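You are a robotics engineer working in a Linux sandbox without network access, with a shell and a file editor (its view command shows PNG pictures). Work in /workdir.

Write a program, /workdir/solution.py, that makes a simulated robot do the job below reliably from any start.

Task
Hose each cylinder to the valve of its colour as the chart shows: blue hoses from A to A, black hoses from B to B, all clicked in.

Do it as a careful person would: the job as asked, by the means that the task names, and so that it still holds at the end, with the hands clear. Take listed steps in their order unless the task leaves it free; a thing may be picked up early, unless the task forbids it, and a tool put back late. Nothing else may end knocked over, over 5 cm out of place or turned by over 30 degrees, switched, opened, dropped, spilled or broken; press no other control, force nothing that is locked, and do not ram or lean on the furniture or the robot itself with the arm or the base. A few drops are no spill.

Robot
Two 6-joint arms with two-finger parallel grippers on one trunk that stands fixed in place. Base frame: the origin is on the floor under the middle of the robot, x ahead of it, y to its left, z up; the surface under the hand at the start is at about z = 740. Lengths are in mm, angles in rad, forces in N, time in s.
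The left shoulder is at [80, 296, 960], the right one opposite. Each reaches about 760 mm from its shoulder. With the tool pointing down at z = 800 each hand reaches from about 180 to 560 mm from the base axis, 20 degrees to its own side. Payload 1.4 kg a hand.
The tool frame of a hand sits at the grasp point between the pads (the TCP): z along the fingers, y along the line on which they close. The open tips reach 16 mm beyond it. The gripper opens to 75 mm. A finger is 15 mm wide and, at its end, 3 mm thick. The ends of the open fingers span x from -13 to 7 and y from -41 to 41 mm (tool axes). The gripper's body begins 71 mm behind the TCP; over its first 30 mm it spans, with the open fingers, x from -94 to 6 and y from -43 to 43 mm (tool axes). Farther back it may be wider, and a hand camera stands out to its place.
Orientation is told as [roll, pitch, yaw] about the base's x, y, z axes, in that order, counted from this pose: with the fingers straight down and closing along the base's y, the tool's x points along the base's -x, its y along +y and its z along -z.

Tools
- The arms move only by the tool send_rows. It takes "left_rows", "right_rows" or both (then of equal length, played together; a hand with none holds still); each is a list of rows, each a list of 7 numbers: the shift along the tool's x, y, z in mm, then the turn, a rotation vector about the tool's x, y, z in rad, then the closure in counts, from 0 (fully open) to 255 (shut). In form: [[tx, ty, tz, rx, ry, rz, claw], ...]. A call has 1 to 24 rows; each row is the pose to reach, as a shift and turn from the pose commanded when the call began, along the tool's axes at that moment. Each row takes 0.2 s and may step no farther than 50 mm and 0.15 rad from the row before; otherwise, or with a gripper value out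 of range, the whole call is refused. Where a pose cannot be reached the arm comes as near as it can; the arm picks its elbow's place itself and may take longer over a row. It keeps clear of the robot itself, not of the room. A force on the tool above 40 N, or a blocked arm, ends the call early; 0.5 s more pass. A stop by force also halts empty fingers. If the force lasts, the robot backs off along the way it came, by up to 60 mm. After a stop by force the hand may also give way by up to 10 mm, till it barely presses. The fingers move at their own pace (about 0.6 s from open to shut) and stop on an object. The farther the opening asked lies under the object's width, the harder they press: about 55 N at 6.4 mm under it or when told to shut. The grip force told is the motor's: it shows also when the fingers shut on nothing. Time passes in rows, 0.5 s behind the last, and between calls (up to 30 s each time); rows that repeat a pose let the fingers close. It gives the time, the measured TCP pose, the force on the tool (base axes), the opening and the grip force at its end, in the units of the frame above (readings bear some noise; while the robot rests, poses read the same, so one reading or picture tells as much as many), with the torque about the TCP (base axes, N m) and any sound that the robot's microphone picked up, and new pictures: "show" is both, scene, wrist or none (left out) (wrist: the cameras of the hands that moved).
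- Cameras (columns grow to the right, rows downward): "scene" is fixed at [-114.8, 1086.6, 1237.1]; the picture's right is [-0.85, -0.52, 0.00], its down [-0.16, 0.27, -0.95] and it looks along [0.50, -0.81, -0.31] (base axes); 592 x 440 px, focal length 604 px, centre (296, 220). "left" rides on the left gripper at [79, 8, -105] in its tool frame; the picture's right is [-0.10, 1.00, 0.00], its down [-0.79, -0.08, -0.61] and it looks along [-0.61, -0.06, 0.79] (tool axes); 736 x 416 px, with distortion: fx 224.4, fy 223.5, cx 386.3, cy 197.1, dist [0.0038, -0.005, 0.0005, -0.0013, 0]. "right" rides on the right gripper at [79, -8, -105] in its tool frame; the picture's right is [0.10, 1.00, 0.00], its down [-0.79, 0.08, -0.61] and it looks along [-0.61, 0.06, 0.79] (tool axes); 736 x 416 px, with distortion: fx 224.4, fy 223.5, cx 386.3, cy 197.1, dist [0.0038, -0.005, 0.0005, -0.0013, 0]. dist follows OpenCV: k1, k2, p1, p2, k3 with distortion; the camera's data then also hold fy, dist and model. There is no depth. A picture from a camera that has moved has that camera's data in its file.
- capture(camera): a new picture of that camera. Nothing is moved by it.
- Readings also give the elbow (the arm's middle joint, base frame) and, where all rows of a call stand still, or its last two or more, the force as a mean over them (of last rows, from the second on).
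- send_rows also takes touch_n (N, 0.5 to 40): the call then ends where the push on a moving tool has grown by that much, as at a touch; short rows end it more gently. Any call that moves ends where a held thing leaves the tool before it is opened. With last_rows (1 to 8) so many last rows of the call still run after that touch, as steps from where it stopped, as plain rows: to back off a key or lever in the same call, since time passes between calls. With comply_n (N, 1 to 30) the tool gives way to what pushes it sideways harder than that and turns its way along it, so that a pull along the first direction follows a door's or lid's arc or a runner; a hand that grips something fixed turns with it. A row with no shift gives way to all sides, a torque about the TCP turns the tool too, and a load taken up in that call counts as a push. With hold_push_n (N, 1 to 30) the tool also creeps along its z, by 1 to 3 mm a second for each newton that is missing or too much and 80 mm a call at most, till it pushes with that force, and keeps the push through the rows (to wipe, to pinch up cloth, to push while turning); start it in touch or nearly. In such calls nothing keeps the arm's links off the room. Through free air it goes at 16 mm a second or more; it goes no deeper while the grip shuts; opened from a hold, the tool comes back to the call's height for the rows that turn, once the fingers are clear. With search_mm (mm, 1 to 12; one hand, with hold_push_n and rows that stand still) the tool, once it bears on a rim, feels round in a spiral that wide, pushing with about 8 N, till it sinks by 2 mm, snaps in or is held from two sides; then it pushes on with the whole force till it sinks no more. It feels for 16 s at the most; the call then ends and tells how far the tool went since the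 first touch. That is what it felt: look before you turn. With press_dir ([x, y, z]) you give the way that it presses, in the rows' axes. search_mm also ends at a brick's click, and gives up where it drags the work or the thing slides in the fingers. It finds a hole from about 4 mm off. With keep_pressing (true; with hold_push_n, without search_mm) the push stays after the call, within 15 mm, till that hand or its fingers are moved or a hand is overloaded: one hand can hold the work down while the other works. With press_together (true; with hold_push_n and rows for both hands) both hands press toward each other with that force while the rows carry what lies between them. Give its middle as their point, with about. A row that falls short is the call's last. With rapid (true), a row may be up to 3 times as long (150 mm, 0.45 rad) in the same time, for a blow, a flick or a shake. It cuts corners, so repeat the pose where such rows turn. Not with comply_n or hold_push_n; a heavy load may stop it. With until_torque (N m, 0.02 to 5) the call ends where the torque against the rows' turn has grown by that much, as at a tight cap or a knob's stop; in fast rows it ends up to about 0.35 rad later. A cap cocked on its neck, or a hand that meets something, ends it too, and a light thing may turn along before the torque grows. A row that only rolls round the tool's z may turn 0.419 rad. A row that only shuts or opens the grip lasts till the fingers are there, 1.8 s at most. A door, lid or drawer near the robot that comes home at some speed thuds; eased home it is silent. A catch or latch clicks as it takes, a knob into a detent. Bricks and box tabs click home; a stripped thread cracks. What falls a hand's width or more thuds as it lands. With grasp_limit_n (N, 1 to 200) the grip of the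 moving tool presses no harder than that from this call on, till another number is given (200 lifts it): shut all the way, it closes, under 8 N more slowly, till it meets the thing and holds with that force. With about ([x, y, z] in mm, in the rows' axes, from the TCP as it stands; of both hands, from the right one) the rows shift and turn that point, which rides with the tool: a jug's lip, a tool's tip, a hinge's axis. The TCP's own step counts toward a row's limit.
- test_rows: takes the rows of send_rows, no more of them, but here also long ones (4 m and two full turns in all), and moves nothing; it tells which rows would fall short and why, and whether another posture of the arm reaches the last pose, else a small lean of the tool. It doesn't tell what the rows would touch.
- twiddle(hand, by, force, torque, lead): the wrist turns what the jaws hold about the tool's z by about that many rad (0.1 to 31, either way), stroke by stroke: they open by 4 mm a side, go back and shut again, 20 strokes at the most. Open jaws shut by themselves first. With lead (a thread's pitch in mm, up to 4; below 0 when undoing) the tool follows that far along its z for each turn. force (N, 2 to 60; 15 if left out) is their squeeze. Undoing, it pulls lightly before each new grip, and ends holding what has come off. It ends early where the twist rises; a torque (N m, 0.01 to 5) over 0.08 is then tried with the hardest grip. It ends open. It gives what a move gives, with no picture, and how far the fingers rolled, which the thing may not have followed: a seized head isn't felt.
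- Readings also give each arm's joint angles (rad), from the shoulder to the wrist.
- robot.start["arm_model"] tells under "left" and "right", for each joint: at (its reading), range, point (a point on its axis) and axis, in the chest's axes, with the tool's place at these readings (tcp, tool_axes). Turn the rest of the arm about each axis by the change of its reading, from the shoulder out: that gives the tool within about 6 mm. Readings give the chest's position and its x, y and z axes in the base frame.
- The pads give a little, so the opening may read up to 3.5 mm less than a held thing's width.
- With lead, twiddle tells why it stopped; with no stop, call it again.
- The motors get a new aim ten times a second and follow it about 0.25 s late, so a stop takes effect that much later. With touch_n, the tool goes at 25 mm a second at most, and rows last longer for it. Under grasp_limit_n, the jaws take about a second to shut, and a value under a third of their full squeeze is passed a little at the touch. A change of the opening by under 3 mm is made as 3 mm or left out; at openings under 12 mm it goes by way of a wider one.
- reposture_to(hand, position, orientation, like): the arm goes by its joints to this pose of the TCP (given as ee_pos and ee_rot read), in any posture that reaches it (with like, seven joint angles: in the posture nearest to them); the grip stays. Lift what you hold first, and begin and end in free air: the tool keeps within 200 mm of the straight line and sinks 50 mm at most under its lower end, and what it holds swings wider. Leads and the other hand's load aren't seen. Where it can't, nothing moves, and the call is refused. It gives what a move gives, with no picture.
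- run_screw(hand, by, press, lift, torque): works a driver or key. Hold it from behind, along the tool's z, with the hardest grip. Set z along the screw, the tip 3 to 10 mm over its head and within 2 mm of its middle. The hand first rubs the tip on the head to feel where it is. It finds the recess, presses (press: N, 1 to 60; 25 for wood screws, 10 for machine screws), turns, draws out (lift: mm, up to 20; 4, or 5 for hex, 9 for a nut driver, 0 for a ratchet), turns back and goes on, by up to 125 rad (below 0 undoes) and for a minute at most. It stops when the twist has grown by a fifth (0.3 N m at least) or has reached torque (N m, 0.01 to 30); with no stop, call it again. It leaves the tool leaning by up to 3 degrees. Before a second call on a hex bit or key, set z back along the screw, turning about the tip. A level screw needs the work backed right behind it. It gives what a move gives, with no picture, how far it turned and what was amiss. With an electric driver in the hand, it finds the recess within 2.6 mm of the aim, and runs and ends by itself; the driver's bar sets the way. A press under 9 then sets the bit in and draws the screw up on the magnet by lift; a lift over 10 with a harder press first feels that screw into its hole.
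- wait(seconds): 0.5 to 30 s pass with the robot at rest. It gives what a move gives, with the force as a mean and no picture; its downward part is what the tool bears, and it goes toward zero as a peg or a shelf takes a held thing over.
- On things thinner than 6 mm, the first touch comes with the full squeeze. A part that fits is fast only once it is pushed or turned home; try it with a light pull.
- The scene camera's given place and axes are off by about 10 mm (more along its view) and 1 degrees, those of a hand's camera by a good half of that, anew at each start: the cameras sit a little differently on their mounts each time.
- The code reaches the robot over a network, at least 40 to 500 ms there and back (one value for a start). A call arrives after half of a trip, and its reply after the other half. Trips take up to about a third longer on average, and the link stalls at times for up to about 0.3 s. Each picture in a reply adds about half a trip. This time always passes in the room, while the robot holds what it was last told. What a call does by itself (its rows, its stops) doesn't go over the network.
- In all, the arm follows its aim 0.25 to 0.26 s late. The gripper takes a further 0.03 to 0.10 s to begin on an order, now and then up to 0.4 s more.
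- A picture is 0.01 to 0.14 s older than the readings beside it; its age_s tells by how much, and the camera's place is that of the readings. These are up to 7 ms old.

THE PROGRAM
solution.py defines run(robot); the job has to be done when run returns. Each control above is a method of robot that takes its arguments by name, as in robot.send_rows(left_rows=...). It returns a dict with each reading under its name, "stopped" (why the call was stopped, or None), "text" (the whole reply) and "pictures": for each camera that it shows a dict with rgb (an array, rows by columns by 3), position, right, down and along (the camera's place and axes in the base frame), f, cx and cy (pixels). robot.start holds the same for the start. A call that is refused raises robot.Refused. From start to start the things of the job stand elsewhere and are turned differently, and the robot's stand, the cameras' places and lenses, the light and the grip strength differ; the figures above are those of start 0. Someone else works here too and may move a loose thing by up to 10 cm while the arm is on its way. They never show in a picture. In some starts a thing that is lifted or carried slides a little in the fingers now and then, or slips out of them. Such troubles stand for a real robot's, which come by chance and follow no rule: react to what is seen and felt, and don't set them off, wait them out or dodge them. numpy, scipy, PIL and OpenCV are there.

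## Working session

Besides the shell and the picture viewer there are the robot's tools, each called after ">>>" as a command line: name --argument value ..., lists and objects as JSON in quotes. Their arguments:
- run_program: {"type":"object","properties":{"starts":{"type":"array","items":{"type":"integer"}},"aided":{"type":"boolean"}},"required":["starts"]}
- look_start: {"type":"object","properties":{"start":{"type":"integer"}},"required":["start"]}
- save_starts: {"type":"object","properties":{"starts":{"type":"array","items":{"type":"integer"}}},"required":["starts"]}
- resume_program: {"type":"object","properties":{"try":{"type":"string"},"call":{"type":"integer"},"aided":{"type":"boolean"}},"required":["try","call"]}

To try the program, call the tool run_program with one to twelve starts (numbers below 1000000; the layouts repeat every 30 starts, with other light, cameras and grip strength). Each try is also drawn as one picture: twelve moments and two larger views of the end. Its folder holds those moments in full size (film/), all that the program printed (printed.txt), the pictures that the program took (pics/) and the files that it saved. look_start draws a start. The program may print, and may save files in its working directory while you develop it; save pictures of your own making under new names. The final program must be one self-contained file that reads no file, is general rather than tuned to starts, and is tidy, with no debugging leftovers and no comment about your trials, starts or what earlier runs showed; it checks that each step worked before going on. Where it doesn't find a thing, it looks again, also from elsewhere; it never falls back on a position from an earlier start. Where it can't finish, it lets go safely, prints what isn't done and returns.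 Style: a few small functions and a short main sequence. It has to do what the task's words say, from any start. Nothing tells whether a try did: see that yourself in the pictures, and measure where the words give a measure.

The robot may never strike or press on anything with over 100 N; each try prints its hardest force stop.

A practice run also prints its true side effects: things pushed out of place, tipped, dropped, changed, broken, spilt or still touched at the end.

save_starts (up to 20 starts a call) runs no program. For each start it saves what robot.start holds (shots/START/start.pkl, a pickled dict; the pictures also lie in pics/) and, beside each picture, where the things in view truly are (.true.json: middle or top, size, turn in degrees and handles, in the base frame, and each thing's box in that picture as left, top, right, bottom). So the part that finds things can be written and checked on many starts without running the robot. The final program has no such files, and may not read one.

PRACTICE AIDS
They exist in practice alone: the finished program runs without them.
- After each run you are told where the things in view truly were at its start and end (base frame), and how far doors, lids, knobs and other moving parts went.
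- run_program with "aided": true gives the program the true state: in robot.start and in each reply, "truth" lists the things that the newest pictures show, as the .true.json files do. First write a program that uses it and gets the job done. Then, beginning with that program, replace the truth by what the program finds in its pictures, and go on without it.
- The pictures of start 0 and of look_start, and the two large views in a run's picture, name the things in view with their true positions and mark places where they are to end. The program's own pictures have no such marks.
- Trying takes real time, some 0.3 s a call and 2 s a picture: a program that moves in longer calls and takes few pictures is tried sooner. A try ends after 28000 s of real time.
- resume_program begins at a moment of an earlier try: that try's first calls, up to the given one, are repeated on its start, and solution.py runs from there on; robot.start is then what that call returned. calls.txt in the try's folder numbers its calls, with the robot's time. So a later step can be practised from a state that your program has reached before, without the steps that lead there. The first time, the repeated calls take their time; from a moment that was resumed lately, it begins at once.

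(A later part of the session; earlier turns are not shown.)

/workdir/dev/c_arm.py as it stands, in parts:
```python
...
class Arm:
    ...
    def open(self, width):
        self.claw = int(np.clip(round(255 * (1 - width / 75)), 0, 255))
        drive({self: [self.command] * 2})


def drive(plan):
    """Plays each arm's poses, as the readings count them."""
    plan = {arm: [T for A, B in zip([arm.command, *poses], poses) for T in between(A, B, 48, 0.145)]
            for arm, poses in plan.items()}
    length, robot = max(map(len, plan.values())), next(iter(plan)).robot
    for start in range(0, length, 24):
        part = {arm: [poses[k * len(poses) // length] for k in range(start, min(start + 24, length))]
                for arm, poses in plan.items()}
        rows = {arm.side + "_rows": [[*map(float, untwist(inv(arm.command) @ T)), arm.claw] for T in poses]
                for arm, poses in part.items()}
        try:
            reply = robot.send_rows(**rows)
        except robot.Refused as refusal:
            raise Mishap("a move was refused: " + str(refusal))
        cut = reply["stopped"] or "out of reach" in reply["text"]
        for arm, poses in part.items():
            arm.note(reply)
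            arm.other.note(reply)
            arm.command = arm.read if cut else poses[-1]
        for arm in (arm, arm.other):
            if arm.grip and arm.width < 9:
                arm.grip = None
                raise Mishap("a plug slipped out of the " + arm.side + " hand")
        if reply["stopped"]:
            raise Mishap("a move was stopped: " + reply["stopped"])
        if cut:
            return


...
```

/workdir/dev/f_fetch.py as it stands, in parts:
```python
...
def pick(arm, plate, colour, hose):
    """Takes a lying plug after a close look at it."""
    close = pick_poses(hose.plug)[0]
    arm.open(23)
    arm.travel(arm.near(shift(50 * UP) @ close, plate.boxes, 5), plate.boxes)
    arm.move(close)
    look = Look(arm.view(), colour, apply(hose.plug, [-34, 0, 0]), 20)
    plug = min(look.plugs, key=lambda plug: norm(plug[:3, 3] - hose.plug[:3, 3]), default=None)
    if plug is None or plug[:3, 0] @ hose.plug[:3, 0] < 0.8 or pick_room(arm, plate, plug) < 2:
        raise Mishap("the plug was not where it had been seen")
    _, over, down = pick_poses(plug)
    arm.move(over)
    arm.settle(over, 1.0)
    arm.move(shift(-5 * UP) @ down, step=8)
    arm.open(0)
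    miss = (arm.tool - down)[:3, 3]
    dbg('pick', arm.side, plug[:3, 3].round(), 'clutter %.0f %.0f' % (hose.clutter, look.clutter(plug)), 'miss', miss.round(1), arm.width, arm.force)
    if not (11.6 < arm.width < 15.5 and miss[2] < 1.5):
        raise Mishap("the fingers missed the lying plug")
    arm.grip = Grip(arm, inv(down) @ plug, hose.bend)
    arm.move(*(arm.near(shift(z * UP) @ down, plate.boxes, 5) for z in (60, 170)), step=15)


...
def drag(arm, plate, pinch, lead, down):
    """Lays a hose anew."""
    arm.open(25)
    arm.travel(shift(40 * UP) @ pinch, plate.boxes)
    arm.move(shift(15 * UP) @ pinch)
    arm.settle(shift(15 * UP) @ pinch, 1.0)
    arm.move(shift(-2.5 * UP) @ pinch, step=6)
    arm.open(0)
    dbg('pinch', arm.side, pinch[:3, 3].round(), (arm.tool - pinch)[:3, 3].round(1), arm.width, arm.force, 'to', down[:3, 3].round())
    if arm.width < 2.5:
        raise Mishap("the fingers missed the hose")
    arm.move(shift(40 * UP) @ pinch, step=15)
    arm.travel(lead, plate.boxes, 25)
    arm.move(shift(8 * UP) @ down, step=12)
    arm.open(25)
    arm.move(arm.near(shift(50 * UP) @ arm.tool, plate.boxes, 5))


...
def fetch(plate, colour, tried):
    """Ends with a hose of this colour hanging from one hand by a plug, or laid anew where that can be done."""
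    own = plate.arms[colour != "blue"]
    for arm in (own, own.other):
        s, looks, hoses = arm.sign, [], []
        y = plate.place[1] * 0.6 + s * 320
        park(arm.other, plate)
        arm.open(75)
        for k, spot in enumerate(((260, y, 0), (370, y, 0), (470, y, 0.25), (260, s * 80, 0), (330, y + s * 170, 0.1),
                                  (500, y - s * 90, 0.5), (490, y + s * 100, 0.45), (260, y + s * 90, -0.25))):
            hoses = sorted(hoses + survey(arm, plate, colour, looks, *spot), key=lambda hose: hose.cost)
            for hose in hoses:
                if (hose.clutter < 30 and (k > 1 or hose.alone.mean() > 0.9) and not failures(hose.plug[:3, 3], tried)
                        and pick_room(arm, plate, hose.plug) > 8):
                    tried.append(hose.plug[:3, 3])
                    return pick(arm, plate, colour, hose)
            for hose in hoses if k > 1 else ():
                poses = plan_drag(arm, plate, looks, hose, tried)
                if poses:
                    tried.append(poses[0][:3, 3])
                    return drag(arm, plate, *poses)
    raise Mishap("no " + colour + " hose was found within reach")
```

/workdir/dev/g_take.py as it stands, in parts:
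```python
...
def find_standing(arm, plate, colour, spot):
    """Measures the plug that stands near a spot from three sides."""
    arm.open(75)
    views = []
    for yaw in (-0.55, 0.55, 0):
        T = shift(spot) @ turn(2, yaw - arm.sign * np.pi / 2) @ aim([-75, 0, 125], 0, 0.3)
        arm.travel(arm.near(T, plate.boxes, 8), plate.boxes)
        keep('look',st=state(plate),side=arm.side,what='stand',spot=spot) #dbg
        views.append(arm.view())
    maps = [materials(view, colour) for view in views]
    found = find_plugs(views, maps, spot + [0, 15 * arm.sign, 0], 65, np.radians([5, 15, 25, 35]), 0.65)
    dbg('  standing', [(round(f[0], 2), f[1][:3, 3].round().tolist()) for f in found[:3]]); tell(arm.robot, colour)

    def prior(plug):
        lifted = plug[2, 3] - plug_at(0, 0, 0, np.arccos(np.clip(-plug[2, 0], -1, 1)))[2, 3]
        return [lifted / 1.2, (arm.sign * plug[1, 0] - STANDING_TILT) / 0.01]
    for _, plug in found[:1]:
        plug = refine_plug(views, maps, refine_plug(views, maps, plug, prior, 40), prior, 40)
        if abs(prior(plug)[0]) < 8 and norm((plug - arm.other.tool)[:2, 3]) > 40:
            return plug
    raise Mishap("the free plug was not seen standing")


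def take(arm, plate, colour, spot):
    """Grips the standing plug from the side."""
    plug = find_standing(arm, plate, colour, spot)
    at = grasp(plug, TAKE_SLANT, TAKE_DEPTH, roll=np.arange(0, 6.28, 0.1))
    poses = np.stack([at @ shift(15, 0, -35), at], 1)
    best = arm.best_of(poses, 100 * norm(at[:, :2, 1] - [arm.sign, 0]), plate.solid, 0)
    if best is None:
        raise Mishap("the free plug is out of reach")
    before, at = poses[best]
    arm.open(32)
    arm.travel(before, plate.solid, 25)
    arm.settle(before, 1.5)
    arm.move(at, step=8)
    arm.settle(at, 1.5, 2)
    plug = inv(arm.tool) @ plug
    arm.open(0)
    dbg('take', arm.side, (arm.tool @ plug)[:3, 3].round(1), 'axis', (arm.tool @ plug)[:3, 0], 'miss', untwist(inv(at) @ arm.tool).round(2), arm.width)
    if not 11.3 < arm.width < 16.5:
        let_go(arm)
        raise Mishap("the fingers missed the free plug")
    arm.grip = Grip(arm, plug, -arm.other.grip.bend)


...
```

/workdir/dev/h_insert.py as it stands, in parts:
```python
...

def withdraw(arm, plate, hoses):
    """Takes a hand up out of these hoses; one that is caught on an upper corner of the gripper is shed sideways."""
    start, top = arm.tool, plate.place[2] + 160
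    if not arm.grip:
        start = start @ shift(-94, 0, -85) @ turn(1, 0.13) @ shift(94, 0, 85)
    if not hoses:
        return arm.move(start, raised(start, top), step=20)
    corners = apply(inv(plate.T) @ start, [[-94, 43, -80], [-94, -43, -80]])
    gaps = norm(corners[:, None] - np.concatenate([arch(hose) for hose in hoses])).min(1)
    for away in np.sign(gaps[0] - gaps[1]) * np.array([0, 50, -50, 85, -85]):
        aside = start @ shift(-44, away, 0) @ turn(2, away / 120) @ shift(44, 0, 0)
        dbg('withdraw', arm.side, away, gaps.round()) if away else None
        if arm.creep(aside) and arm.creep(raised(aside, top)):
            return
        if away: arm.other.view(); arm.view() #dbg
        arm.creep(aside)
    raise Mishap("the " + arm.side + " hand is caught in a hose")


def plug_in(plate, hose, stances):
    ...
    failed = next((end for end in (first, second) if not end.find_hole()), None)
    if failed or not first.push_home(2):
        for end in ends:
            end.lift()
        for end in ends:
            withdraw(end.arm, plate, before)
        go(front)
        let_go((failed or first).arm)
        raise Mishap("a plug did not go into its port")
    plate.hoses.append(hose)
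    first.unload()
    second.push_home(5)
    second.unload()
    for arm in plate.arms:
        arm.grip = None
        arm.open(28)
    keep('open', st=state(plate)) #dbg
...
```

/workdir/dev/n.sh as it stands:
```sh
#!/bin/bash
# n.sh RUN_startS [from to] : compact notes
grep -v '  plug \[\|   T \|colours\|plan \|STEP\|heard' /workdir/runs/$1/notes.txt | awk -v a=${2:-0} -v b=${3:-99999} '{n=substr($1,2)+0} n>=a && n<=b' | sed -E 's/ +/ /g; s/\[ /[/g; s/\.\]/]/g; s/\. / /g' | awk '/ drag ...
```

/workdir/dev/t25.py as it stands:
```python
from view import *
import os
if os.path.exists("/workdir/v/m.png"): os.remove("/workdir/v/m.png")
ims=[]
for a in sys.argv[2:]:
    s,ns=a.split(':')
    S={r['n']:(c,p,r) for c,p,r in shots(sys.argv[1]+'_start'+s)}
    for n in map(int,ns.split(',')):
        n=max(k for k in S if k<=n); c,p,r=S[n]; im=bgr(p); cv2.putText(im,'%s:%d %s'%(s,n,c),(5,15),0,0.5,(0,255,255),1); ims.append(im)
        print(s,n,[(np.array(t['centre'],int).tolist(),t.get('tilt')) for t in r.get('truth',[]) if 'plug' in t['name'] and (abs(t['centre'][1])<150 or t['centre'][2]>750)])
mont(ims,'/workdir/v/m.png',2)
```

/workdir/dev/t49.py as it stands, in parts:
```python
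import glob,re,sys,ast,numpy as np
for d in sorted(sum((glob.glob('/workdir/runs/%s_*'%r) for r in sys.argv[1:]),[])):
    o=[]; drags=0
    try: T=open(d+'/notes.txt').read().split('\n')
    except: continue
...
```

>>> run_program --starts '[92,95,96,68,99,71,102,74,105,109,81,113]' --aided true

```text
start 92: the program ran to its end; ended at 1507 s after 1036 calls; force stops 0; side effects: air black hose0 b is still touched; picture: runs/046_start92/film.png
truly, at the start (base frame, mm): blue air hose middle [237.0, 303.0, 744.0]; blue hose plug middle [238.0, 199.0, 746.0], turned 18.0 degrees; blue hose plug middle [297.0, 218.0, 746.0], turned 18.0 degrees; blue air hose middle [401.0, 349.0, 744.0]; blue hose plug middle [366.0, 252.0, 746.0], turned -3.0 degrees; blue hose plug middle [428.0, 249.0, 746.0], turned -3.0 degrees; blue air hose middle [547.0, 326.0, 744.0]; blue hose plug middle [520.0, 227.0, 746.0], turned 2.0 degrees; blue hose plug middle [582.0, 229.0, 746.0], turned 2.0 degrees; black air hose middle [238.0, -300.0, 744.0]; black hose plug middle [237.0, -196.0, 746.0], turned -17.0 degrees; black hose plug middle [296.0, -214.0, 747.0], turned -17.0 degrees; black air hose middle [345.0, -395.0, 744.0]; black hose plug middle [293.0, -306.0, 746.0], turned 13.0 degrees; black hose plug middle [354.0, -292.0, 746.0], turned 13.0 degrees; black air hose middle [473.0, -432.0, 744.0]
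truly, at the end (base frame, mm): blue air hose middle [237.0, 303.0, 744.0]; blue hose plug middle [238.0, 199.0, 746.0], turned 18.0 degrees; blue hose plug middle [297.0, 218.0, 746.0], turned 18.0 degrees; blue air hose middle [408.0, 27.0, 856.0]; blue hose plug middle [345.0, 94.0, 788.0], turned 174.0 degrees; blue hose plug middle [455.0, -44.0, 788.0], turned 166.0 degrees; blue air hose middle [415.0, 25.0, 857.0]; blue hose plug middle [456.0, 95.0, 788.0], turned -174.0 degrees; blue hose plug middle [400.0, -45.0, 787.0], turned -169.0 degrees; black air hose middle [287.0, -17.0, 952.0]; black hose plug middle [276.0, -25.0, 815.0], turned -167.0 degrees; black hose plug middle [214.0, -44.0, 934.0], turned -176.0 degrees; black air hose middle [362.0, -47.0, 875.0]; black hose plug middle [399.0, 42.0, 788.0], turned -168.0 degrees; black hose plug middle [344.0, -139.0, 788.0], turned 180.0 degrees; black air hose middle [406.0, -42.0, 862.0]
TimeoutError

start 95: the program ran to its end; ended at 1504 s after 921 calls; force stops 0; side effects: none; picture: runs/046_start95/film.png
truly, at the start (base frame, mm): blue air hose middle [432.0, 421.0, 744.0]; blue hose plug middle [353.0, 361.0, 746.0], turned -33.0 degrees; blue hose plug middle [396.0, 322.0, 747.0], turned -36.0 degrees; blue air hose middle [461.0, 412.0, 749.0]; blue hose plug middle [466.0, 313.0, 747.0], turned 21.0 degrees; blue hose plug middle [512.0, 323.0, 747.0], turned 13.0 degrees; blue air hose middle [575.0, 440.0, 744.0]; blue hose plug middle [573.0, 337.0, 746.0], turned 16.0 degrees; blue hose plug middle [632.0, 354.0, 746.0], turned 16.0 degrees; black air hose middle [366.0, -295.0, 744.0]; black hose plug middle [367.0, -192.0, 746.0], turned -19.0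 degrees; black hose plug middle [434.0, -214.0, 746.0], turned -22.0 degrees; black air hose middle [431.0, -258.0, 746.0]; black hose plug middle [407.0, -158.0, 747.0], turned -6.0 degrees; black hose plug middle [469.0, -160.0, 747.0], turned -5.0 degrees; black air hose middle [676.0, -244.0, 744.0]
truly, at the end (base frame, mm): blue air hose middle [506.0, 136.0, 855.0]; blue hose plug middle [445.0, 194.0, 788.0], turned 178.0 degrees; blue hose plug middle [556.0, 56.0, 788.0], turned 161.0 degrees; blue air hose middle [526.0, 124.0, 881.0]; blue hose plug middle [556.0, 194.0, 788.0], turned -175.0 degrees; blue hose plug middle [499.0, 56.0, 788.0], turned -161.0 degrees; blue air hose middle [575.0, 440.0, 744.0]; blue hose plug middle [573.0, 337.0, 746.0], turned 16.0 degrees; blue hose plug middle [632.0, 354.0, 746.0], turned 16.0 degrees; black air hose middle [380.0, -231.0, 749.0]; black hose plug middle [417.0, -280.0, 748.0], turned 56.0 degrees; black hose plug middle [334.0, -252.0, 747.0], turned -96.0 degrees; black air hose middle [468.0, 52.0, 877.0]; black hose plug middle [444.0, -38.0, 788.0], turned 2.0 degrees; black hose plug middle [499.0, 141.0, 789.0], turned 15.0 degrees; black air hose middle [512.0, 42.0, 833.0]
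TimeoutError

start 96: the program ran to its end; ended at 1641 s after 1116 calls; force stops 0; side effects: air black hose2 a is still touched; air black hose2 b is still touched; air black hose2 is still touched; picture: runs/046_start96/film.png
truly, at the start (base frame, mm): blue air hose middle [325.0, 363.0, 744.0]; blue hose plug middle [288.0, 266.0, 746.0], turned -3.0 degrees; blue hose plug middle [350.0, 263.0, 746.0], turned -3.0 degrees; blue air hose middle [434.0, 409.0, 744.0]; blue hose plug middle [393.0, 315.0, 746.0], turned -6.0 degrees; blue hose plug middle [455.0, 308.0, 746.0], turned -6.0 degrees; blue air hose middle [497.0, 352.0, 744.0]; blue hose plug middle [479.0, 245.0, 746.0], turned 20.0 degrees; blue hose plug middle [537.0, 267.0, 746.0], turned 20.0 degrees; black air hose middle [313.0, -319.0, 744.0]; black hose plug middle [302.0, -217.0, 746.0], turned -12.0 degrees; black hose plug middle [363.0, -229.0, 746.0], turned -12.0 degrees; black air hose middle [418.0, -335.0, 744.0]; black hose plug middle [401.0, -233.0, 746.0], turned -8.0 degrees; black hose plug middle [462.0, -242.0, 746.0], turned -8.0 degrees; black air hose middle [612.0, -356.0, 744.0]
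truly, at the end (base frame, mm): blue air hose middle [444.0, 70.0, 869.0]; blue hose plug middle [395.0, 144.0, 788.0], turned -177.0 degrees; blue hose plug middle [506.0, 5.0, 788.0], turned -178.0 degrees; blue air hose middle [481.0, 70.0, 881.0]; blue hose plug middle [506.0, 144.0, 788.0], turned -178.0 degrees; blue hose plug middle [450.0, 5.0, 787.0], turned -145.0 degrees; blue air hose middle [295.0, 293.0, 743.0]; blue hose plug middle [180.0, 346.0, 740.0], turned -82.0 degrees; blue hose plug middle [246.0, 179.0, 746.0], turned -25.0 degrees; black air hose middle [377.0, -292.0, 753.0]; black hose plug middle [435.0, -229.0, 751.0], turned -61.0 degrees; black hose plug middle [487.0, -276.0, 747.0], turned -67.0 degrees; black air hose middle [476.0, 3.0, 875.0]; black hose plug middle [451.0, -89.0, 788.0], turned 143.0 degrees; black hose plug middle [506.0, 92.0, 788.0], turned 180.0 degrees; black air hose middle [410.0, 8.0, 1051.0]
TimeoutError

start 68: the program ran to its end; ended at 1570 s after 1315 calls; force stops 1, the hardest at 40 N; side effects: air black hose2 a is still touched; air black hose2 b is still touched; picture: runs/046_start68/film.png
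truly, at the start (base frame, mm): blue air hose middle [349.0, 483.0, 744.0]; blue hose plug middle [334.0, 381.0, 746.0], turned 9.0 degrees; blue hose plug middle [395.0, 391.0, 746.0], turned 9.0 degrees; blue air hose middle [365.0, 388.0, 747.0]; blue hose plug middle [336.0, 289.0, 746.0], turned 6.0 degrees; blue hose plug middle [398.0, 295.0, 746.0], turned 5.0 degrees; blue air hose middle [623.0, 399.0, 744.0]; blue hose plug middle [561.0, 317.0, 746.0], turned -19.0 degrees; blue hose plug middle [620.0, 296.0, 746.0], turned -19.0 degrees; black air hose middle [244.0, -183.0, 744.0]; black hose plug middle [230.0, -81.0, 746.0], turned -9.0 degrees; black hose plug middle [291.0, -91.0, 746.0], turned -9.0 degrees; black air hose middle [405.0, -313.0, 744.0]; black hose plug middle [361.0, -219.0, 746.0], turned 7.0 degrees; black hose plug middle [423.0, -211.0, 746.0], turned 7.0 degrees; black air hose middle [497.0, -273.0, 744.0]
truly, at the end (base frame, mm): blue air hose middle [349.0, 483.0, 744.0]; blue hose plug middle [334.0, 381.0, 746.0], turned 9.0 degrees; blue hose plug middle [392.0, 391.0, 746.0], turned 7.0 degrees; blue air hose middle [422.0, 127.0, 872.0]; blue hose plug middle [400.0, 55.0, 787.0], turned -146.0 degrees; blue hose plug middle [456.0, 194.0, 788.0], turned -178.0 degrees; blue air hose middle [623.0, 399.0, 744.0]; blue hose plug middle [561.0, 317.0, 746.0], turned -19.0 degrees; blue hose plug middle [620.0, 296.0, 746.0], turned -19.0 degrees; black air hose middle [244.0, -183.0, 744.0]; black hose plug middle [230.0, -81.0, 746.0], turned -9.0 degrees; black hose plug middle [291.0, -91.0, 746.0], turned -9.0 degrees; black air hose middle [365.0, 52.0, 871.0]; black hose plug middle [344.0, -39.0, 788.0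], turned 174.0 degrees; black hose plug middle [400.0, 142.0, 788.0], turned -158.0 degrees; black air hose middle [382.0, 66.0, 1105.0]
TimeoutError

start 99: the program ran to its end; ended at 1512 s after 1105 calls; force stops 1, the hardest at 40 N; side effects: air black hose2 a is still touched; air black hose2 b is still touched; air black hose2 is still touched; picture: runs/046_start99/film.png
truly, at the start (base frame, mm): blue air hose middle [323.0, 293.0, 744.0]; blue hose plug middle [280.0, 200.0, 746.0], turned -7.0 degrees; blue hose plug middle [342.0, 192.0, 746.0], turned -7.0 degrees; blue air hose middle [495.0, 290.0, 744.0]; blue hose plug middle [467.0, 191.0, 746.0], turned 1.0 degrees; blue hose plug middle [529.0, 192.0, 746.0], turned 1.0 degrees; blue air hose middle [619.0, 297.0, 744.0]; blue hose plug middle [609.0, 195.0, 746.0], turned 12.0 degrees; blue hose plug middle [670.0, 207.0, 746.0], turned 12.0 degrees; black air hose middle [390.0, -435.0, 744.0]; black hose plug middle [363.0, -335.0, 746.0], turned -3.0 degrees; black hose plug middle [425.0, -338.0, 746.0], turned -3.0 degrees; black air hose middle [469.0, -355.0, 744.0]; black hose plug middle [439.0, -256.0, 746.0], turned 0.0 degrees; black hose plug middle [501.0, -257.0, 746.0], turned 0.0 degrees; black air hose middle [632.0, -377.0, 744.0]
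truly, at the end (base frame, mm): blue air hose middle [502.0, 26.0, 873.0]; blue hose plug middle [446.0, 95.0, 788.0], turned -164.0 degrees; blue hose plug middle [555.0, -44.0, 788.0], turned -161.0 degrees; blue air hose middle [531.0, 20.0, 881.0]; blue hose plug middle [556.0, 94.0, 788.0], turned -179.0 degrees; blue hose plug middle [500.0, -45.0, 787.0], turned -154.0 degrees; blue air hose middle [619.0, 297.0, 744.0]; blue hose plug middle [609.0, 195.0, 746.0], turned 12.0 degrees; blue hose plug middle [670.0, 207.0, 746.0], turned 12.0 degrees; black air hose middle [528.0, -49.0, 875.0]; black hose plug middle [501.0, -140.0, 788.0], turned 152.0 degrees; black hose plug middle [556.0, 42.0, 788.0], turned -179.0 degrees; black air hose middle [471.0, -46.0, 876.0]; black hose plug middle [500.0, 42.0, 788.0], turned -175.0 degrees; black hose plug middle [444.0, -139.0, 788.0], turned -176.0 degrees; black air hose middle [497.0, -49.0, 1041.0]
TimeoutError

start 71: the program ran to its end; ended at 1549 s after 1119 calls; force stops 0; side effects: air blue hose0 b is still touched; picture: runs/046_start71/film.png
truly, at the start (base frame, mm): blue air hose middle [327.0, 316.0, 745.0]; blue hose plug middle [247.0, 258.0, 746.0], turned -37.0 degrees; blue hose plug middle [280.0, 226.0, 746.0], turned -44.0 degrees; blue air hose middle [372.0, 308.0, 745.0]; blue hose plug middle [354.0, 209.0, 747.0], turned 8.0 degrees; blue hose plug middle [413.0, 211.0, 746.0], turned 8.0 degrees; blue air hose middle [562.0, 287.0, 744.0]; blue hose plug middle [502.0, 202.0, 746.0], turned -17.0 degrees; blue hose plug middle [562.0, 184.0, 746.0], turned -18.0 degrees; black air hose middle [237.0, -344.0, 744.0]; black hose plug middle [203.0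, -245.0, 746.0], turned 2.0 degrees; black hose plug middle [265.0, -246.0, 746.0], turned 2.0 degrees; black air hose middle [290.0, -329.0, 750.0]; black hose plug middle [372.0, -277.0, 748.0], turned 134.0 degrees; black hose plug middle [378.0, -299.0, 747.0], turned 97.0 degrees; black air hose middle [507.0, -396.0, 744.0]
truly, at the end (base frame, mm): blue air hose middle [292.0, 35.0, 956.0]; blue hose plug middle [285.0, 38.0, 826.0], turned 168.0 degrees; blue hose plug middle [219.0, 51.0, 939.0], turned -173.0 degrees; blue air hose middle [290.0, 213.0, 745.0]; blue hose plug middle [377.0, 168.0, 753.0], turned 80.0 degrees; blue hose plug middle [393.0, 210.0, 746.0], turned 74.0 degrees; blue air hose middle [430.0, 23.0, 880.0]; blue hose plug middle [456.0, 94.0, 788.0], turned -177.0 degrees; blue hose plug middle [400.0, -45.0, 787.0], turned 163.0 degrees; black air hose middle [367.0, -49.0, 875.0]; black hose plug middle [400.0, 41.0, 788.0], turned -178.0 degrees; black hose plug middle [344.0, -139.0, 788.0], turned 162.0 degrees; black air hose middle [308.0, -359.0, 748.0]; black hose plug middle [368.0, -282.0, 748.0], turned 154.0 degrees; black hose plug middle [379.0, -301.0, 748.0], turned 116.0 degrees; black air hose middle [408.0, -40.0, 855.0]
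TimeoutError

start 102: the program ran to its end; ended at 1521 s after 1045 calls; force stops 2, the hardest at 40 N; side effects: air blue hose2 b is still touched; picture: runs/046_start102/film.png
truly, at the start (base frame, mm): blue air hose middle [444.0, 543.0, 746.0]; blue hose plug middle [376.0, 469.0, 747.0], turned -26.0 degrees; blue hose plug middle [418.0, 446.0, 747.0], turned -31.0 degrees; blue air hose middle [448.0, 510.0, 749.0]; blue hose plug middle [475.0, 421.0, 748.0], turned -177.0 degrees; blue hose plug middle [499.0, 428.0, 747.0], turned -135.0 degrees; blue air hose middle [602.0, 499.0, 744.0]; blue hose plug middle [612.0, 396.0, 746.0], turned 23.0 degrees; blue hose plug middle [669.0, 421.0, 746.0], turned 23.0 degrees; black air hose middle [294.0, -139.0, 744.0]; black hose plug middle [290.0, -36.0, 746.0], turned -15.0 degrees; black hose plug middle [350.0, -52.0, 746.0], turned -15.0 degrees; black air hose middle [513.0, -234.0, 744.0]; black hose plug middle [453.0, -151.0, 746.0], turned 19.0 degrees; black hose plug middle [506.0, -133.0, 746.0], turned 22.0 degrees; black air hose middle [563.0, -235.0, 747.0]
truly, at the end (base frame, mm): blue air hose middle [255.0, 390.0, 685.0]; blue hose plug middle [366.0, 425.0, 748.0], turned -70.0 degrees; blue air hose middle [352.0, 415.0, 766.0]; blue hose plug middle [295.0, 365.0, 748.0], turned 121.0 degrees; blue hose plug middle [367.0, 347.0, 747.0], turned -173.0 degrees; blue air hose middle [465.0, 183.0, 995.0]; blue hose plug middle [487.0, 165.0, 843.0], turned 73.0 degrees; blue hose plug middle [455.0, 268.0, 1012.0], turned 8.0 degrees; black air hose middle [294.0, -139.0, 744.0]; black hose plug middle [290.0, -36.0, 746.0], turned -15.0 degrees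; black hose plug middle [350.0, -52.0, 746.0], turned -15.0 degrees; black air hose middle [467.0, 105.0, 873.0]; black hose plug middle [444.0, 11.0, 788.0], turned 177.0 degrees; black hose plug middle [500.0, 192.0, 787.0], turned -175.0 degrees; black air hose middle [560.0, -234.0, 744.0]; hose chart middle [791.0, 18.0, 873.0], turned -86.0 degrees
TimeoutError

start 74: the program ran to its end; ended at 1507 s after 1079 calls; force stops 2, the hardest at 40 N; side effects: air black hose2 b is still touched; air black hose2 is still touched; picture: runs/046_start74/film.png
truly, at the start (base frame, mm): blue air hose middle [239.0, 360.0, 746.0]; blue hose plug middle [206.0, 273.0, 748.0], turned 148.0 degrees; blue hose plug middle [231.0, 264.0, 747.0], turned -174.0 degrees; blue air hose middle [332.0, 320.0, 744.0]; blue hose plug middle [348.0, 218.0, 746.0], turned 27.0 degrees; blue hose plug middle [404.0, 246.0, 746.0], turned 26.0 degrees; blue air hose middle [472.0, 365.0, 744.0]; blue hose plug middle [448.0, 264.0, 746.0], turned 4.0 degrees; blue hose plug middle [510.0, 269.0, 746.0], turned 4.0 degrees; black air hose middle [256.0, -409.0, 746.0]; black hose plug middle [233.0, -310.0, 747.0], turned -4.0 degrees; black hose plug middle [290.0, -312.0, 747.0], turned -3.0 degrees; black air hose middle [280.0, -331.0, 744.0]; black hose plug middle [282.0, -227.0, 746.0], turned -19.0 degrees; black hose plug middle [341.0, -248.0, 746.0], turned -19.0 degrees; black air hose middle [483.0, -336.0, 744.0]
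truly, at the end (base frame, mm): blue air hose middle [239.0, 360.0, 746.0]; blue hose plug middle [206.0, 273.0, 748.0], turned 148.0 degrees; blue hose plug middle [231.0, 264.0, 747.0], turned -174.0 degrees; blue air hose middle [411.0, 24.0, 870.0]; blue hose plug middle [400.0, -44.0, 788.0], turned -165.0 degrees; blue hose plug middle [456.0, 94.0, 788.0], turned -178.0 degrees; blue air hose middle [393.0, 18.0, 872.0]; blue hose plug middle [344.0, 94.0, 788.0], turned -177.0 degrees; blue hose plug middle [456.0, -45.0, 787.0], turned 146.0 degrees; black air hose middle [420.0, -63.0, 854.0]; black hose plug middle [480.0, -8.0, 762.0], turned -84.0 degrees; black hose plug middle [455.0, -139.0, 788.0], turned -163.0 degrees; black air hose middle [381.0, -19.0, 825.0]; black hose plug middle [400.0, 42.0, 788.0], turned -171.0 degrees; black hose plug middle [297.0, 31.0, 751.0], turned -122.0 degrees; black air hose middle [285.0, -32.0, 960.0]
TimeoutError

start 105: the program ran to its end; ended at 1538 s after 1007 calls; force stops 0; side effects: air blue hose2 a is still touched; air blue hose2 b is still touched; picture: runs/046_start105/film.png
truly, at the start (base frame, mm): blue air hose middle [390.0, 271.0, 744.0]; blue hose plug middle [335.0, 184.0, 746.0], turned -15.0 degrees; blue hose plug middle [394.0, 168.0, 746.0], turned -15.0 degrees; blue air hose middle [544.0, 329.0, 744.0]; blue hose plug middle [476.0, 252.0, 746.0], turned -24.0 degrees; blue hose plug middle [532.0, 226.0, 746.0], turned -24.0 degrees; blue air hose middle [727.0, 305.0, 744.0]; blue hose plug middle [647.0, 240.0, 746.0], turned -33.0 degrees; blue hose plug middle [699.0, 206.0, 746.0], turned -33.0 degrees; black air hose middle [347.0,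 -340.0, 744.0]; black hose plug middle [323.0, -239.0, 746.0], turned -4.0 degrees; black hose plug middle [385.0, -244.0, 746.0], turned -4.0 degrees; black air hose middle [548.0, -356.0, 744.0]; black hose plug middle [478.0, -280.0, 746.0], turned 25.0 degrees; black hose plug middle [534.0, -254.0, 746.0], turned 25.0 degrees; black air hose middle [674.0, -324.0, 744.0]
truly, at the end (base frame, mm): blue air hose middle [492.0, 17.0, 854.0]; blue hose plug middle [445.0, 94.0, 788.0], turned -168.0 degrees; blue hose plug middle [556.0, -45.0, 788.0], turned 180.0 degrees; blue air hose middle [531.0, 22.0, 881.0]; blue hose plug middle [556.0, 94.0, 787.0], turned -178.0 degrees; blue hose plug middle [500.0, -45.0, 787.0], turned -162.0 degrees; blue air hose middle [416.0, 41.0, 1085.0]; blue hose plug middle [421.0, 125.0, 1005.0], turned 166.0 degrees; blue hose plug middle [448.0, -39.0, 1002.0], turned 158.0 degrees; black air hose middle [477.0, -44.0, 846.0]; black hose plug middle [500.0, 43.0, 788.0], turned 156.0 degrees; black air hose middle [513.0, -46.0, 821.0]; black hose plug middle [556.0, 42.0, 788.0], turned -123.0 degrees; black air hose middle [499.0, -53.0, 870.0]; black hose plug middle [556.0, -139.0, 788.0], turned 153.0 degrees; black hose plug middle [444.0, 42.0, 787.0], turned -142.0 degrees
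TimeoutError

start 109: the program ran to its end; ended at 1581 s after 1203 calls; force stops 0; side effects: air blue hose2 a is still touched; picture: runs/046_start109/film.png
truly, at the start (base frame, mm): blue air hose middle [308.0, 213.0, 744.0]; blue hose plug middle [279.0, 114.0, 746.0], turned 1.0 degrees; blue hose plug middle [341.0, 116.0, 746.0], turned 1.0 degrees; blue air hose middle [438.0, 332.0, 744.0]; blue hose plug middle [465.0, 233.0, 746.0], turned 33.0 degrees; blue hose plug middle [517.0, 266.0, 746.0], turned 33.0 degrees; blue air hose middle [593.0, 302.0, 744.0]; blue hose plug middle [563.0, 204.0, 746.0], turned 1.0 degrees; blue hose plug middle [625.0, 204.0, 746.0], turned 1.0 degrees; black air hose middle [345.0, -397.0, 744.0]; black hose plug middle [360.0, -295.0, 746.0], turned -26.0 degrees; black hose plug middle [416.0, -322.0, 746.0], turned -26.0 degrees; black air hose middle [509.0, -354.0, 744.0]; black hose plug middle [457.0, -265.0, 746.0], turned 13.0 degrees; black hose plug middle [517.0, -252.0, 746.0], turned 13.0 degrees; black air hose middle [709.0, -385.0, 744.0]
truly, at the end (base frame, mm): blue air hose middle [484.0, 2.0, 845.0]; blue hose plug middle [444.0, 94.0, 788.0], turned -145.0 degrees; blue hose plug middle [556.0, -45.0, 787.0], turned -152.0 degrees; blue air hose middle [438.0, 332.0, 744.0]; blue hose plug middle [465.0, 233.0, 746.0], turned 33.0 degrees; blue hose plug middle [517.0, 266.0, 746.0], turned 33.0 degrees; blue air hose middle [332.0, 1.0, 978.0]; blue hose plug middle [383.0, 54.0, 939.0], turned -150.0 degrees; blue hose plug middle [332.0, 6.0, 848.0], turned -143.0 degrees; black air hose middle [472.0, -67.0, 830.0]; black hose plug middle [444.0, -141.0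, 788.0], turned 176.0 degrees; black hose plug middle [471.0, 42.0, 762.0], turned 177.0 degrees; black air hose middle [529.0, -55.0, 836.0]; black hose plug middle [500.0, -141.0, 788.0], turned 143.0 degrees; black hose plug middle [556.0, 42.0, 788.0], turned -154.0 degrees; black air hose middle [709.0, -385.0, 744.0]
TimeoutError

start 81: the program ran to its end; ended at 1519 s after 716 calls; force stops 0; side effects: none; picture: runs/046_start81/film.png
truly, at the start (base frame, mm): blue air hose middle [312.0, 444.0, 744.0]; blue hose plug middle [313.0, 341.0, 746.0], turned 18.0 degrees; blue hose plug middle [372.0, 360.0, 746.0], turned 18.0 degrees; blue air hose middle [500.0, 468.0, 744.0]; blue hose plug middle [472.0, 369.0, 746.0], turned 1.0 degrees; blue hose plug middle [534.0, 371.0, 746.0], turned 1.0 degrees; blue air hose middle [667.0, 488.0, 744.0]; blue hose plug middle [626.0, 393.0, 746.0], turned -6.0 degrees; blue hose plug middle [688.0, 387.0, 746.0], turned -6.0 degrees; black air hose middle [318.0, -185.0, 744.0]; black hose plug middle [346.0, -85.0, 746.0], turned -33.0 degrees; black hose plug middle [398.0, -119.0, 746.0], turned -33.0 degrees; black air hose middle [523.0, -275.0, 745.0]; black hose plug middle [470.0, -192.0, 746.0], turned 16.0 degrees; black hose plug middle [496.0, -182.0, 747.0], turned 35.0 degrees; black air hose middle [559.0, -281.0, 747.0]
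truly, at the end (base frame, mm): blue air hose middle [497.0, 173.0, 871.0]; blue hose plug middle [444.0, 244.0, 787.0], turned -172.0 degrees; blue hose plug middle [556.0, 105.0, 788.0], turned 159.0 degrees; blue air hose middle [500.0, 468.0, 744.0]; blue hose plug middle [534.0, 371.0, 746.0], turned 1.0 degrees; blue air hose middle [667.0, 488.0, 744.0]; blue hose plug middle [626.0, 393.0, 746.0], turned -6.0 degrees; blue hose plug middle [688.0, 387.0, 746.0], turned -6.0 degrees; black air hose middle [368.0, -1.0, 750.0]; black hose plug middle [307.0, 0.0, 749.0], turned -80.0 degrees; black hose plug middle [309.0, 68.0, 747.0], turned -166.0 degrees; black air hose middle [400.0, -225.0, 749.0]; black hose plug middle [390.0, -163.0, 748.0], turned 0.0 degrees; black hose plug middle [327.0, -147.0, 746.0], turned 58.0 degrees; black air hose middle [523.0, 100.0, 873.0]; black hose plug middle [556.0, 192.0, 788.0], turned 20.0 degrees

start 113: the program ran to its end; ended at 1569 s after 927 calls; force stops 0; side effects: none; picture: runs/046_start113/film.png
truly, at the start (base frame, mm): blue air hose middle [365.0, 203.0, 744.0]; blue hose plug middle [331.0, 106.0, 746.0], turned -2.0 degrees; blue hose plug middle [393.0, 104.0, 746.0], turned -2.0 degrees; blue air hose middle [449.0, 257.0, 744.0]; blue hose plug middle [463.0, 155.0, 746.0], turned 25.0 degrees; blue hose plug middle [519.0, 181.0, 746.0], turned 25.0 degrees; blue air hose middle [686.0, 190.0, 744.0]; blue hose plug middle [632.0, 108.0, 746.0], turned -24.0 degrees; blue hose plug middle [689.0, 83.0, 746.0], turned -24.0 degrees; black air hose middle [391.0, -450.0, 744.0]; black hose plug middle [360.0, -352.0, 746.0], turned 0.0 degrees; black hose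 plug middle [422.0, -352.0, 746.0], turned 0.0 degrees; black air hose middle [504.0, -419.0, 744.0]; black hose plug middle [479.0, -318.0, 746.0], turned -4.0 degrees; black hose plug middle [541.0, -322.0, 746.0], turned -4.0 degrees; black air hose middle [729.0, -327.0, 744.0]
truly, at the end (base frame, mm): blue air hose middle [506.0, -17.0, 859.0]; blue hose plug middle [444.0, 44.0, 788.0], turned 178.0 degrees; blue hose plug middle [556.0, -94.0, 788.0], turned -157.0 degrees; blue air hose middle [530.0, -29.0, 881.0]; blue hose plug middle [556.0, 44.0, 788.0], turned -179.0 degrees; blue hose plug middle [500.0, -95.0, 787.0], turned -159.0 degrees; blue air hose middle [686.0, 190.0, 744.0]; blue hose plug middle [632.0, 108.0, 746.0], turned -24.0 degrees; blue hose plug middle [689.0, 83.0, 746.0], turned -24.0 degrees; black air hose middle [480.0, -101.0, 853.0]; black hose plug middle [443.0, -190.0, 788.0], turned 178.0 degrees; black hose plug middle [500.0, -8.0, 788.0], turned 151.0 degrees; black air hose middle [510.0, -108.0, 835.0]; black hose plug middle [500.0, -191.0, 788.0], turned 148.0 degrees; black hose plug middle [556.0, -8.0, 788.0], turned -161.0 degrees; black air hose middle [335.0, -329.0, 746.0]
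TimeoutError
```

```bash
cd /workdir/dev; cat > ev.py <<'E'
# ev.py RUN [starts] : compact event codes
import glob,re,sys
M={'missed the lying':'!pick','not where it had':'!gone','not seen standing':'!stand','missed the free':'!take','did not go into':'!port','found within reach':'!none','missed the hose':'!pinch','caught in a hose':'!CAUGHT','slipped out':'!slip','was stopped':'!STOP','no room':'!room','free plug is out':'!reach','refused':'!REFUSED'}
for d in sorted(glob.glob('/workdir/runs/%s_*'%sys.argv[1])):
    if len(sys.argv)>2 and d.split('start')[1] not in sys.argv[2:]: continue
    o=[]; hose=None
    for l in open(d+'/notes.txt'):
        m=re.match(r'\[(\d+) (\d+)s\] (.*)',l)
        if not m:
            if 'Error' in l and 'Timeout' not in l: o.append(l.strip()[:80])
            continue
        n,t,b=m.groups(); w=b.split()
        if w[0]=='STEP':
            h=re.search(r'\(.*?\)',b).group().replace(' ','')
            if h!=hose: o.append('\n   %s@%s'%(h,n)); hose=h
        elif w[0]=='pick': o.append('P')
        elif w[0]=='pinch': o.append('D')
        elif w[0]=='take': o.append('T')
        elif w[0]=='drag': o.append(w[1][0]+('+' if float(w[-1])>1.8 else '-'))
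        elif w[0]=='pulse': o.append(w[1][0].upper()+('*' if w[-1]=='True' else '.'))
        elif w[0]=='held': o.append('H'+w[1][0])
        elif w[0]=='withdraw': o.append('w'+w[2].split('.')[0])
        elif w[0]=='MISHAP': o.append(next((v for k,v in M.items() if k in b),b[7:30])+'@'+n)
        elif w[0]=='DONE': o.append('=OK' if w[-1]=='True' else '=FAIL')
        elif w[0]=='NOTE': o.append('<'+' '.join(w[1:])+'>')
        elif w[0]=='>>':
            if 'pop' in b: o.append('POP@'+n)
            if 'thud' in b: o.append('thud')
    r=[]
    for x in o:
        if r and r[-1][0]==x: r[-1][1]+=1
        else: r.append([x,1])
    print(d.split('start')[1],t+'s',' '.join(x+(str(c) if c>1 else '') for x,c in r).replace('P T l+ r+ L* R* =OK','ok').replace('P T r+ l+ R* L* =OK','ok').replace('ok \n  ','ok'))
E
python3 ev.py 046
```

```text
102 1521s 
   (8,6)@44 D7 !STOP@199 D3 !pinch@249 D !pinch@267 D !pinch@284 D !pinch@302 D5 !none@440 !none@476 !none@512 !none@548 !none@584 =FAIL 
   (5,3)@584 P T l+ r+ L* !STOP@685 =FAIL 
   (0,10)@689 !none@725 !none@761 !none@797 !none@833 D P T !STOP@923 r+ l+ !STOP@965 POP@967 r+ l+ R.4 r+ R.4 !port@1045
105 1532s 
   (5,3)@44 ok (0,10)@126 ok (9,7)@224 D3 ok (8,6)@385 D P T r-2 r+ l+ R.4 r+ R.3 R* L* =OK 
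   (1,11)@577 D5 P T l+ r+ L. L* R* =OK 
   (4,2)@781 D P T r+ l+ R.4 r+ R.3 !STOP@917 r+ l- l+ R.4 !STOP@1005
109 1581s 
   (5,3)@45 ok (0,10)@129 P T r+ l+ R. R* L* =OK 
   (9,7)@232 ok (8,6)@339 P T r-4 !port@477 T r-2 l+ R.4 r+ R.4 !port@643 T r-4 !port@808 T r-4 !port@941 T r-4 POP@1057 !port@1086 T r-4 !port@1203
113 1569s 
   (5,3)@43 ok (0,10)@129 ok (9,7)@235 ok (8,6)@350 D ok (1,11)@465 D2 !none@542 !none@577 !none@612 !none@647 !none@682 !none@717 !none@752 !none@787 !none@822 !none@857 !none@892 !none@927
68 1566s 
   (5,3)@38 ok (8,6)@127 P T r+ l- l+ R* L* =OK 
   (1,11)@250 P T l+ r+ !STOP@331 POP@332 l+ r-4 Hr2 w-50 Hr2 w50 Hr2 w-85 Hr2 w85 Hr2 !CAUGHT@473 l+ r-4 Hr2 w-50 Hr2 w50 Hr2 w-85 Hr2 w85 Hr2 !CAUGHT@637 l+ r-4 Hr2 w-50 Hr2 w50 Hr2 w-85 Hr2 w85 Hr2 !CAUGHT@807 l+ r-4 Hr2 w-50 Hr2 w50 Hr2 w-85 Hr2 w85 Hr2 !CAUGHT@997 l+ r-4 Hr2 w-50 Hr2 w50 Hr2 w-85 Hr2 w85 Hr2 !CAUGHT@1151 l+ r-4 Hr2 w-50 Hr2 w50 Hr2 w-85 Hr2 w85 Hr2 !CAUGHT@1313
71 1549s 
   (5,3)@40 P T !take@78 T l+ r+ L* R* =OK 
   (8,6)@160 ok (1,11)@265 P T l+ r+ L. L* R* =OK 
   (0,10)@390 P T !take@429 T !take@451 D P !pick@492 P !pick@505 P T r-3 r+ l- l+ R.4 r+ R.4 !port@713 T r-2 r+ l+ R.4 r+ R.4 !port@855 T r- r+ l+ R.4 r+ R.4 !port@1012 T r-4 !port@1119
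74 1503s 
   (5,3)@41 P T l+ r+ L.4 l+ L.3 !slip@158 !stand@176 T !take@201 D3 P T l+ r+ L.4 l+ L.4 !port@399 T l+ r+ L* R.4 r+ R.4 r+ !STOP@513 =FAIL 
   (8,6)@517 P T r+ l+ R.4 r+ R* L* =OK 
   (1,11)@660 P T l- l+ r+ L. L* R* =OK 
   (0,10)@812 P T r+ l+ R* L* Hr w-50 Hr w50 Hr2 w-85 =OK 
   (9,7)@975 D2 P POP@1055 !STOP@1055 T !take@1077
81 1511s 
   (5,3)@42 D P T !take@99 T !take@124 P !stand@163 !stand@177 D P !stand@230 !stand@244 D P !stand@296 !stand@310 D2 P !pick@372 D P =FAIL 
   (0,10)@410 ok (9,7)@485 P thud !slip@513 D P !stand@565 T !take@590 P T l+ r+ L* R. R* =OK
92 1502s 
   (5,3)@41 P T l+ r+ L.4 l+ L.4 !port@167 T l+ r+ L* R* =OK 
   (8,6)@236 ok (1,11)@346 P T l+ r+ L.4 l+ L* R* =OK 
   (0,10)@482 P T r+ l+ R.4 r+ R.2 R* L* =OK 
   (9,7)@628 D P T l+ r+ L.4 l+ L.4 !port@779 T l+ r+ L.4 l+ L.4 !port@894 T l+ r+ L.4 l- l+ L.4 !port@1021 !stand@1034
95 1503s 
   (5,3)@43 P T !take@77 !stand@91 D2 P !pick@153 D P !pick@188 D3 P !pick@262 D3 P T l+ r+ L* R. R* =OK 
   (0,10)@410 ok (9,7)@518 D2 ok (8,6)@669 P T r+ l+ R* L* Hr2 w-50 Hr2 w50 Hr2 w-85 Hr2 w85 Hr2 !CAUGHT@814 =FAIL 
   (1,11)@815 !none@851 !none@886 !none@921
96 1638s 
   (5,3)@43 ok (0,10)@132 ok (9,7)@240 P T l+ r+ L* R.3 R* =OK 
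   (8,6)@364 P !stand@391 T !take@416 P T r+ l+ R* L* Hr w-50 Hr2 w50 Hr w-85 Hr2 w85 Hr2 !CAUGHT@558 POP@559 =FAIL 
   (1,11)@559 D !pinch@576 D !pinch@591 D P !pick@630 D3 P T l+ r+ !STOP@772 l+ r-4 Hr2 w-50 Hr2 w50 Hr2 w-85 Hr2 w85 Hr2 !CAUGHT@945 l+ r-4 Hl w-50 Hr2 w-50 Hr2 w50 Hr2 w-85 Hr2 w85 Hr2 !CAUGHT@1115
99 1509s 
   (5,3)@46 P T !take@84 T l+ r+ L* R* =OK 
   (0,10)@156 ok (9,7)@265 ok (8,6)@376 P T r+ l+ R.4 r+ R* !STOP@470 =FAIL 
   (1,11)@474 D2 P T l+ r+ L.4 l+ L. !STOP@640 !STOP@657 l-4 Hr2 w-50 Hr2 w50 Hr2 w-85 Hr2 w85 Hr2 !CAUGHT@790 l-4 Hr2 w-50 Hr2 w50 Hr2 w-85 Hr2 w85 Hr2 !CAUGHT@905 l-4 Hr2 w-50 Hr2 w50 Hr2 w-85 Hr2 w85 Hr2 !CAUGHT@1001 l-4 Hl w-50 Hr2 w-50 Hr2 w50 Hr2 w-85 Hr2 w85 Hr2 !CAUGHT@1104
```

```bash
cd /workdir/dev; for s in 95 96 109 68; do grep plan ../runs/046_start$s/notes.txt | cut -c1-260; done; ./n.sh 046_start95 745 815; ./n.sh 046_start68 300 400 
```

```text
[43 78s] plan (5, 3) [[0, -90, 36], [0, 90, 36]] (0, 10) [[0, -90, 36], [52, 60, 36]] (9, 7) [[38, -60, 36], [8, 65, 36]] (8, 6) [[0, -85, 36], [443, 100, 36]] (1, 11) [[194, -40, 36], [8, 65, 36]] (4, 2) [[109, -95, 36], [184, 40, 36]]
[43 82s] plan (5, 3) [[0, -90, 36], [0, 90, 36]] (0, 10) [[0, -90, 36], [0, 80, 36]] (9, 7) [[40, -60, 36], [8, 65, 36]] (8, 6) [[0, -90, 36], [440, 100, 36]] (1, 11) [[193, -40, 36], [8, 65, 36]] (4, 2) [[96, -100, 36], [189, 40, 36]]
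[45 80s] plan (5, 3) [[0, -90, 36], [0, 90, 36]] (0, 10) [[0, -90, 36], [0, 80, 36]] (9, 7) [[39, -60, 36], [8, 65, 36]] (8, 6) [[0, -90, 36], [440, 100, 36]] (1, 11) [[194, -40, 36], [8, 65, 36]] (4, 2) [[98, -100, 36], [190, 40, 36]]
[38 72s] plan (5, 3) [[0, -90, 36], [0, 90, 36]] (8, 6) [[0, -90, 36], [114, 125, 36]] (1, 11) [[5, -70, 36], [0, 90, 36]] (0, 10) [[0, -90, 36], [305, 80, 36]] (9, 7) [[332, -55, 36], [11, 65, 36]] (4, 2) [[110, -95, 36], [271, 55, 36]]
[745 1221s] drag left 56 4 [10.4 0.5 -1.2] ..2.. 3.5:[3.2 0.4 -2.1] 3.5:[3.2 0.4 -2.6] upright 4.7
[746 1223s] pulse right 1.4 [-3.7 2.5 -3.8] [-3.1 3.1 -10 ] True
[748 1227s] pulse left 1.4 [4.6 -0.4 -5.5] [4.5 -0.3 -10.6] True
[771 1249s] held right [6, 7, 12, 20]
[775 1253s] held right [3, 6, 14]
[775 1253s] withdraw right -50.0 [20 23]
[778 1256s] held right [8, 14]
[782 1258s] held right [15]
[782 1258s] withdraw right 50.0 [20 23]
[788 1264s] held right [3, 3, 7, 11, 18]
[792 1266s] held right [15]
[792 1266s] withdraw right -85.0 [20 23]
[798 1271s] held right [5, 5, 9, 13, 16]
[802 1274s] held right [16]
[802 1274s] withdraw right 85.0 [20 23]
[810 1281s] held right [7, 5, 3, 3, 8, 13, 18]
[814 1284s] held right [17]
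[814 1284s] MISHAP the right hand is caught in a hose
[815 1286s] DONE (8, 6) False
[310 476s] drag left 57 4 [10.2 -0.9 0.6] ..6.. 4.5:[-3.7 0.1 -0.1] 5.0:[-3.8 0.1 -0.2] upright 4.5
[330 495s] drag right 56 2 [10.4 3 -1.1] ..5.. 4.0:[2.5 0.3 -1.9] 4.5:[2.5 0.3 -1.8] upright 5.6
[331 497s] MISHAP a move was stopped: stopped in row 7 (left hand): the force on the tool passed its limit at 40 N (the readings are from after the stop); the commanded p
[362 532s] drag left 57 4 [7 -2.9 0.1] ..8.. 6.0:[-3.9 0 -0.3] 6.0:[-3.9 0 -0.5] upright 5.7
[364 534s] PORT NOT SEEN right [2 7 10]
[380 552s] drag right 56 4 [24.8 -8.4 24.7] ..4.. 3.0:[0.8 0.5 84 ]? 3.0:[-10.4 -4.5 93.3] upright -57.9
[384 557s] PORT NOT SEEN right [2 7 10]
[396 570s] drag right 56 4 [25 -8.7 23.6] ..2.. 3.0:[-3.8 1.8 50.3] 3.0:[-8.9 -19.3 65.7] upright -33.9
[400 576s] PORT NOT SEEN right [2 7 10]
```

```bash
cd /workdir/dev; python3 t25.py 046 95:728,781 96:524 109:384 68:363 99:700 >/dev/null; ./n.sh 046_start109 375 410; grep -h plan ../runs/04[0-3]*/notes.txt | sed -E 's/\[\[[^]]*\], \[[^]]*\]\]//g; s/.*plan//' | python3 -c "
import sys,re,collections
print(collections.Counter(tuple(sorted(re.findall(r'\(.*?\)',l))) for l in sys.stdin))"
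```

```text
[375 583s] take right [321.7 5.5 742.9] axis [0.157 -0.184 -0.97 ] miss [-1.42 -0.44 0.81 0 -0 -0 ] 13.3
[380 591s] PORT NOT SEEN right [2]
[398 609s] drag right 57 1 [13.2 3.2 3.3] ..5.. 3.0:[-7.1 0.6 11.7] 3.0:[-8.1 0 12.2] upright -3.0
[402 614s] PORT NOT SEEN right []
Counter({('(0, 10)', '(1, 11)', '(4, 2)', '(5, 3)', '(8, 6)', '(9, 7)'): 16})
```

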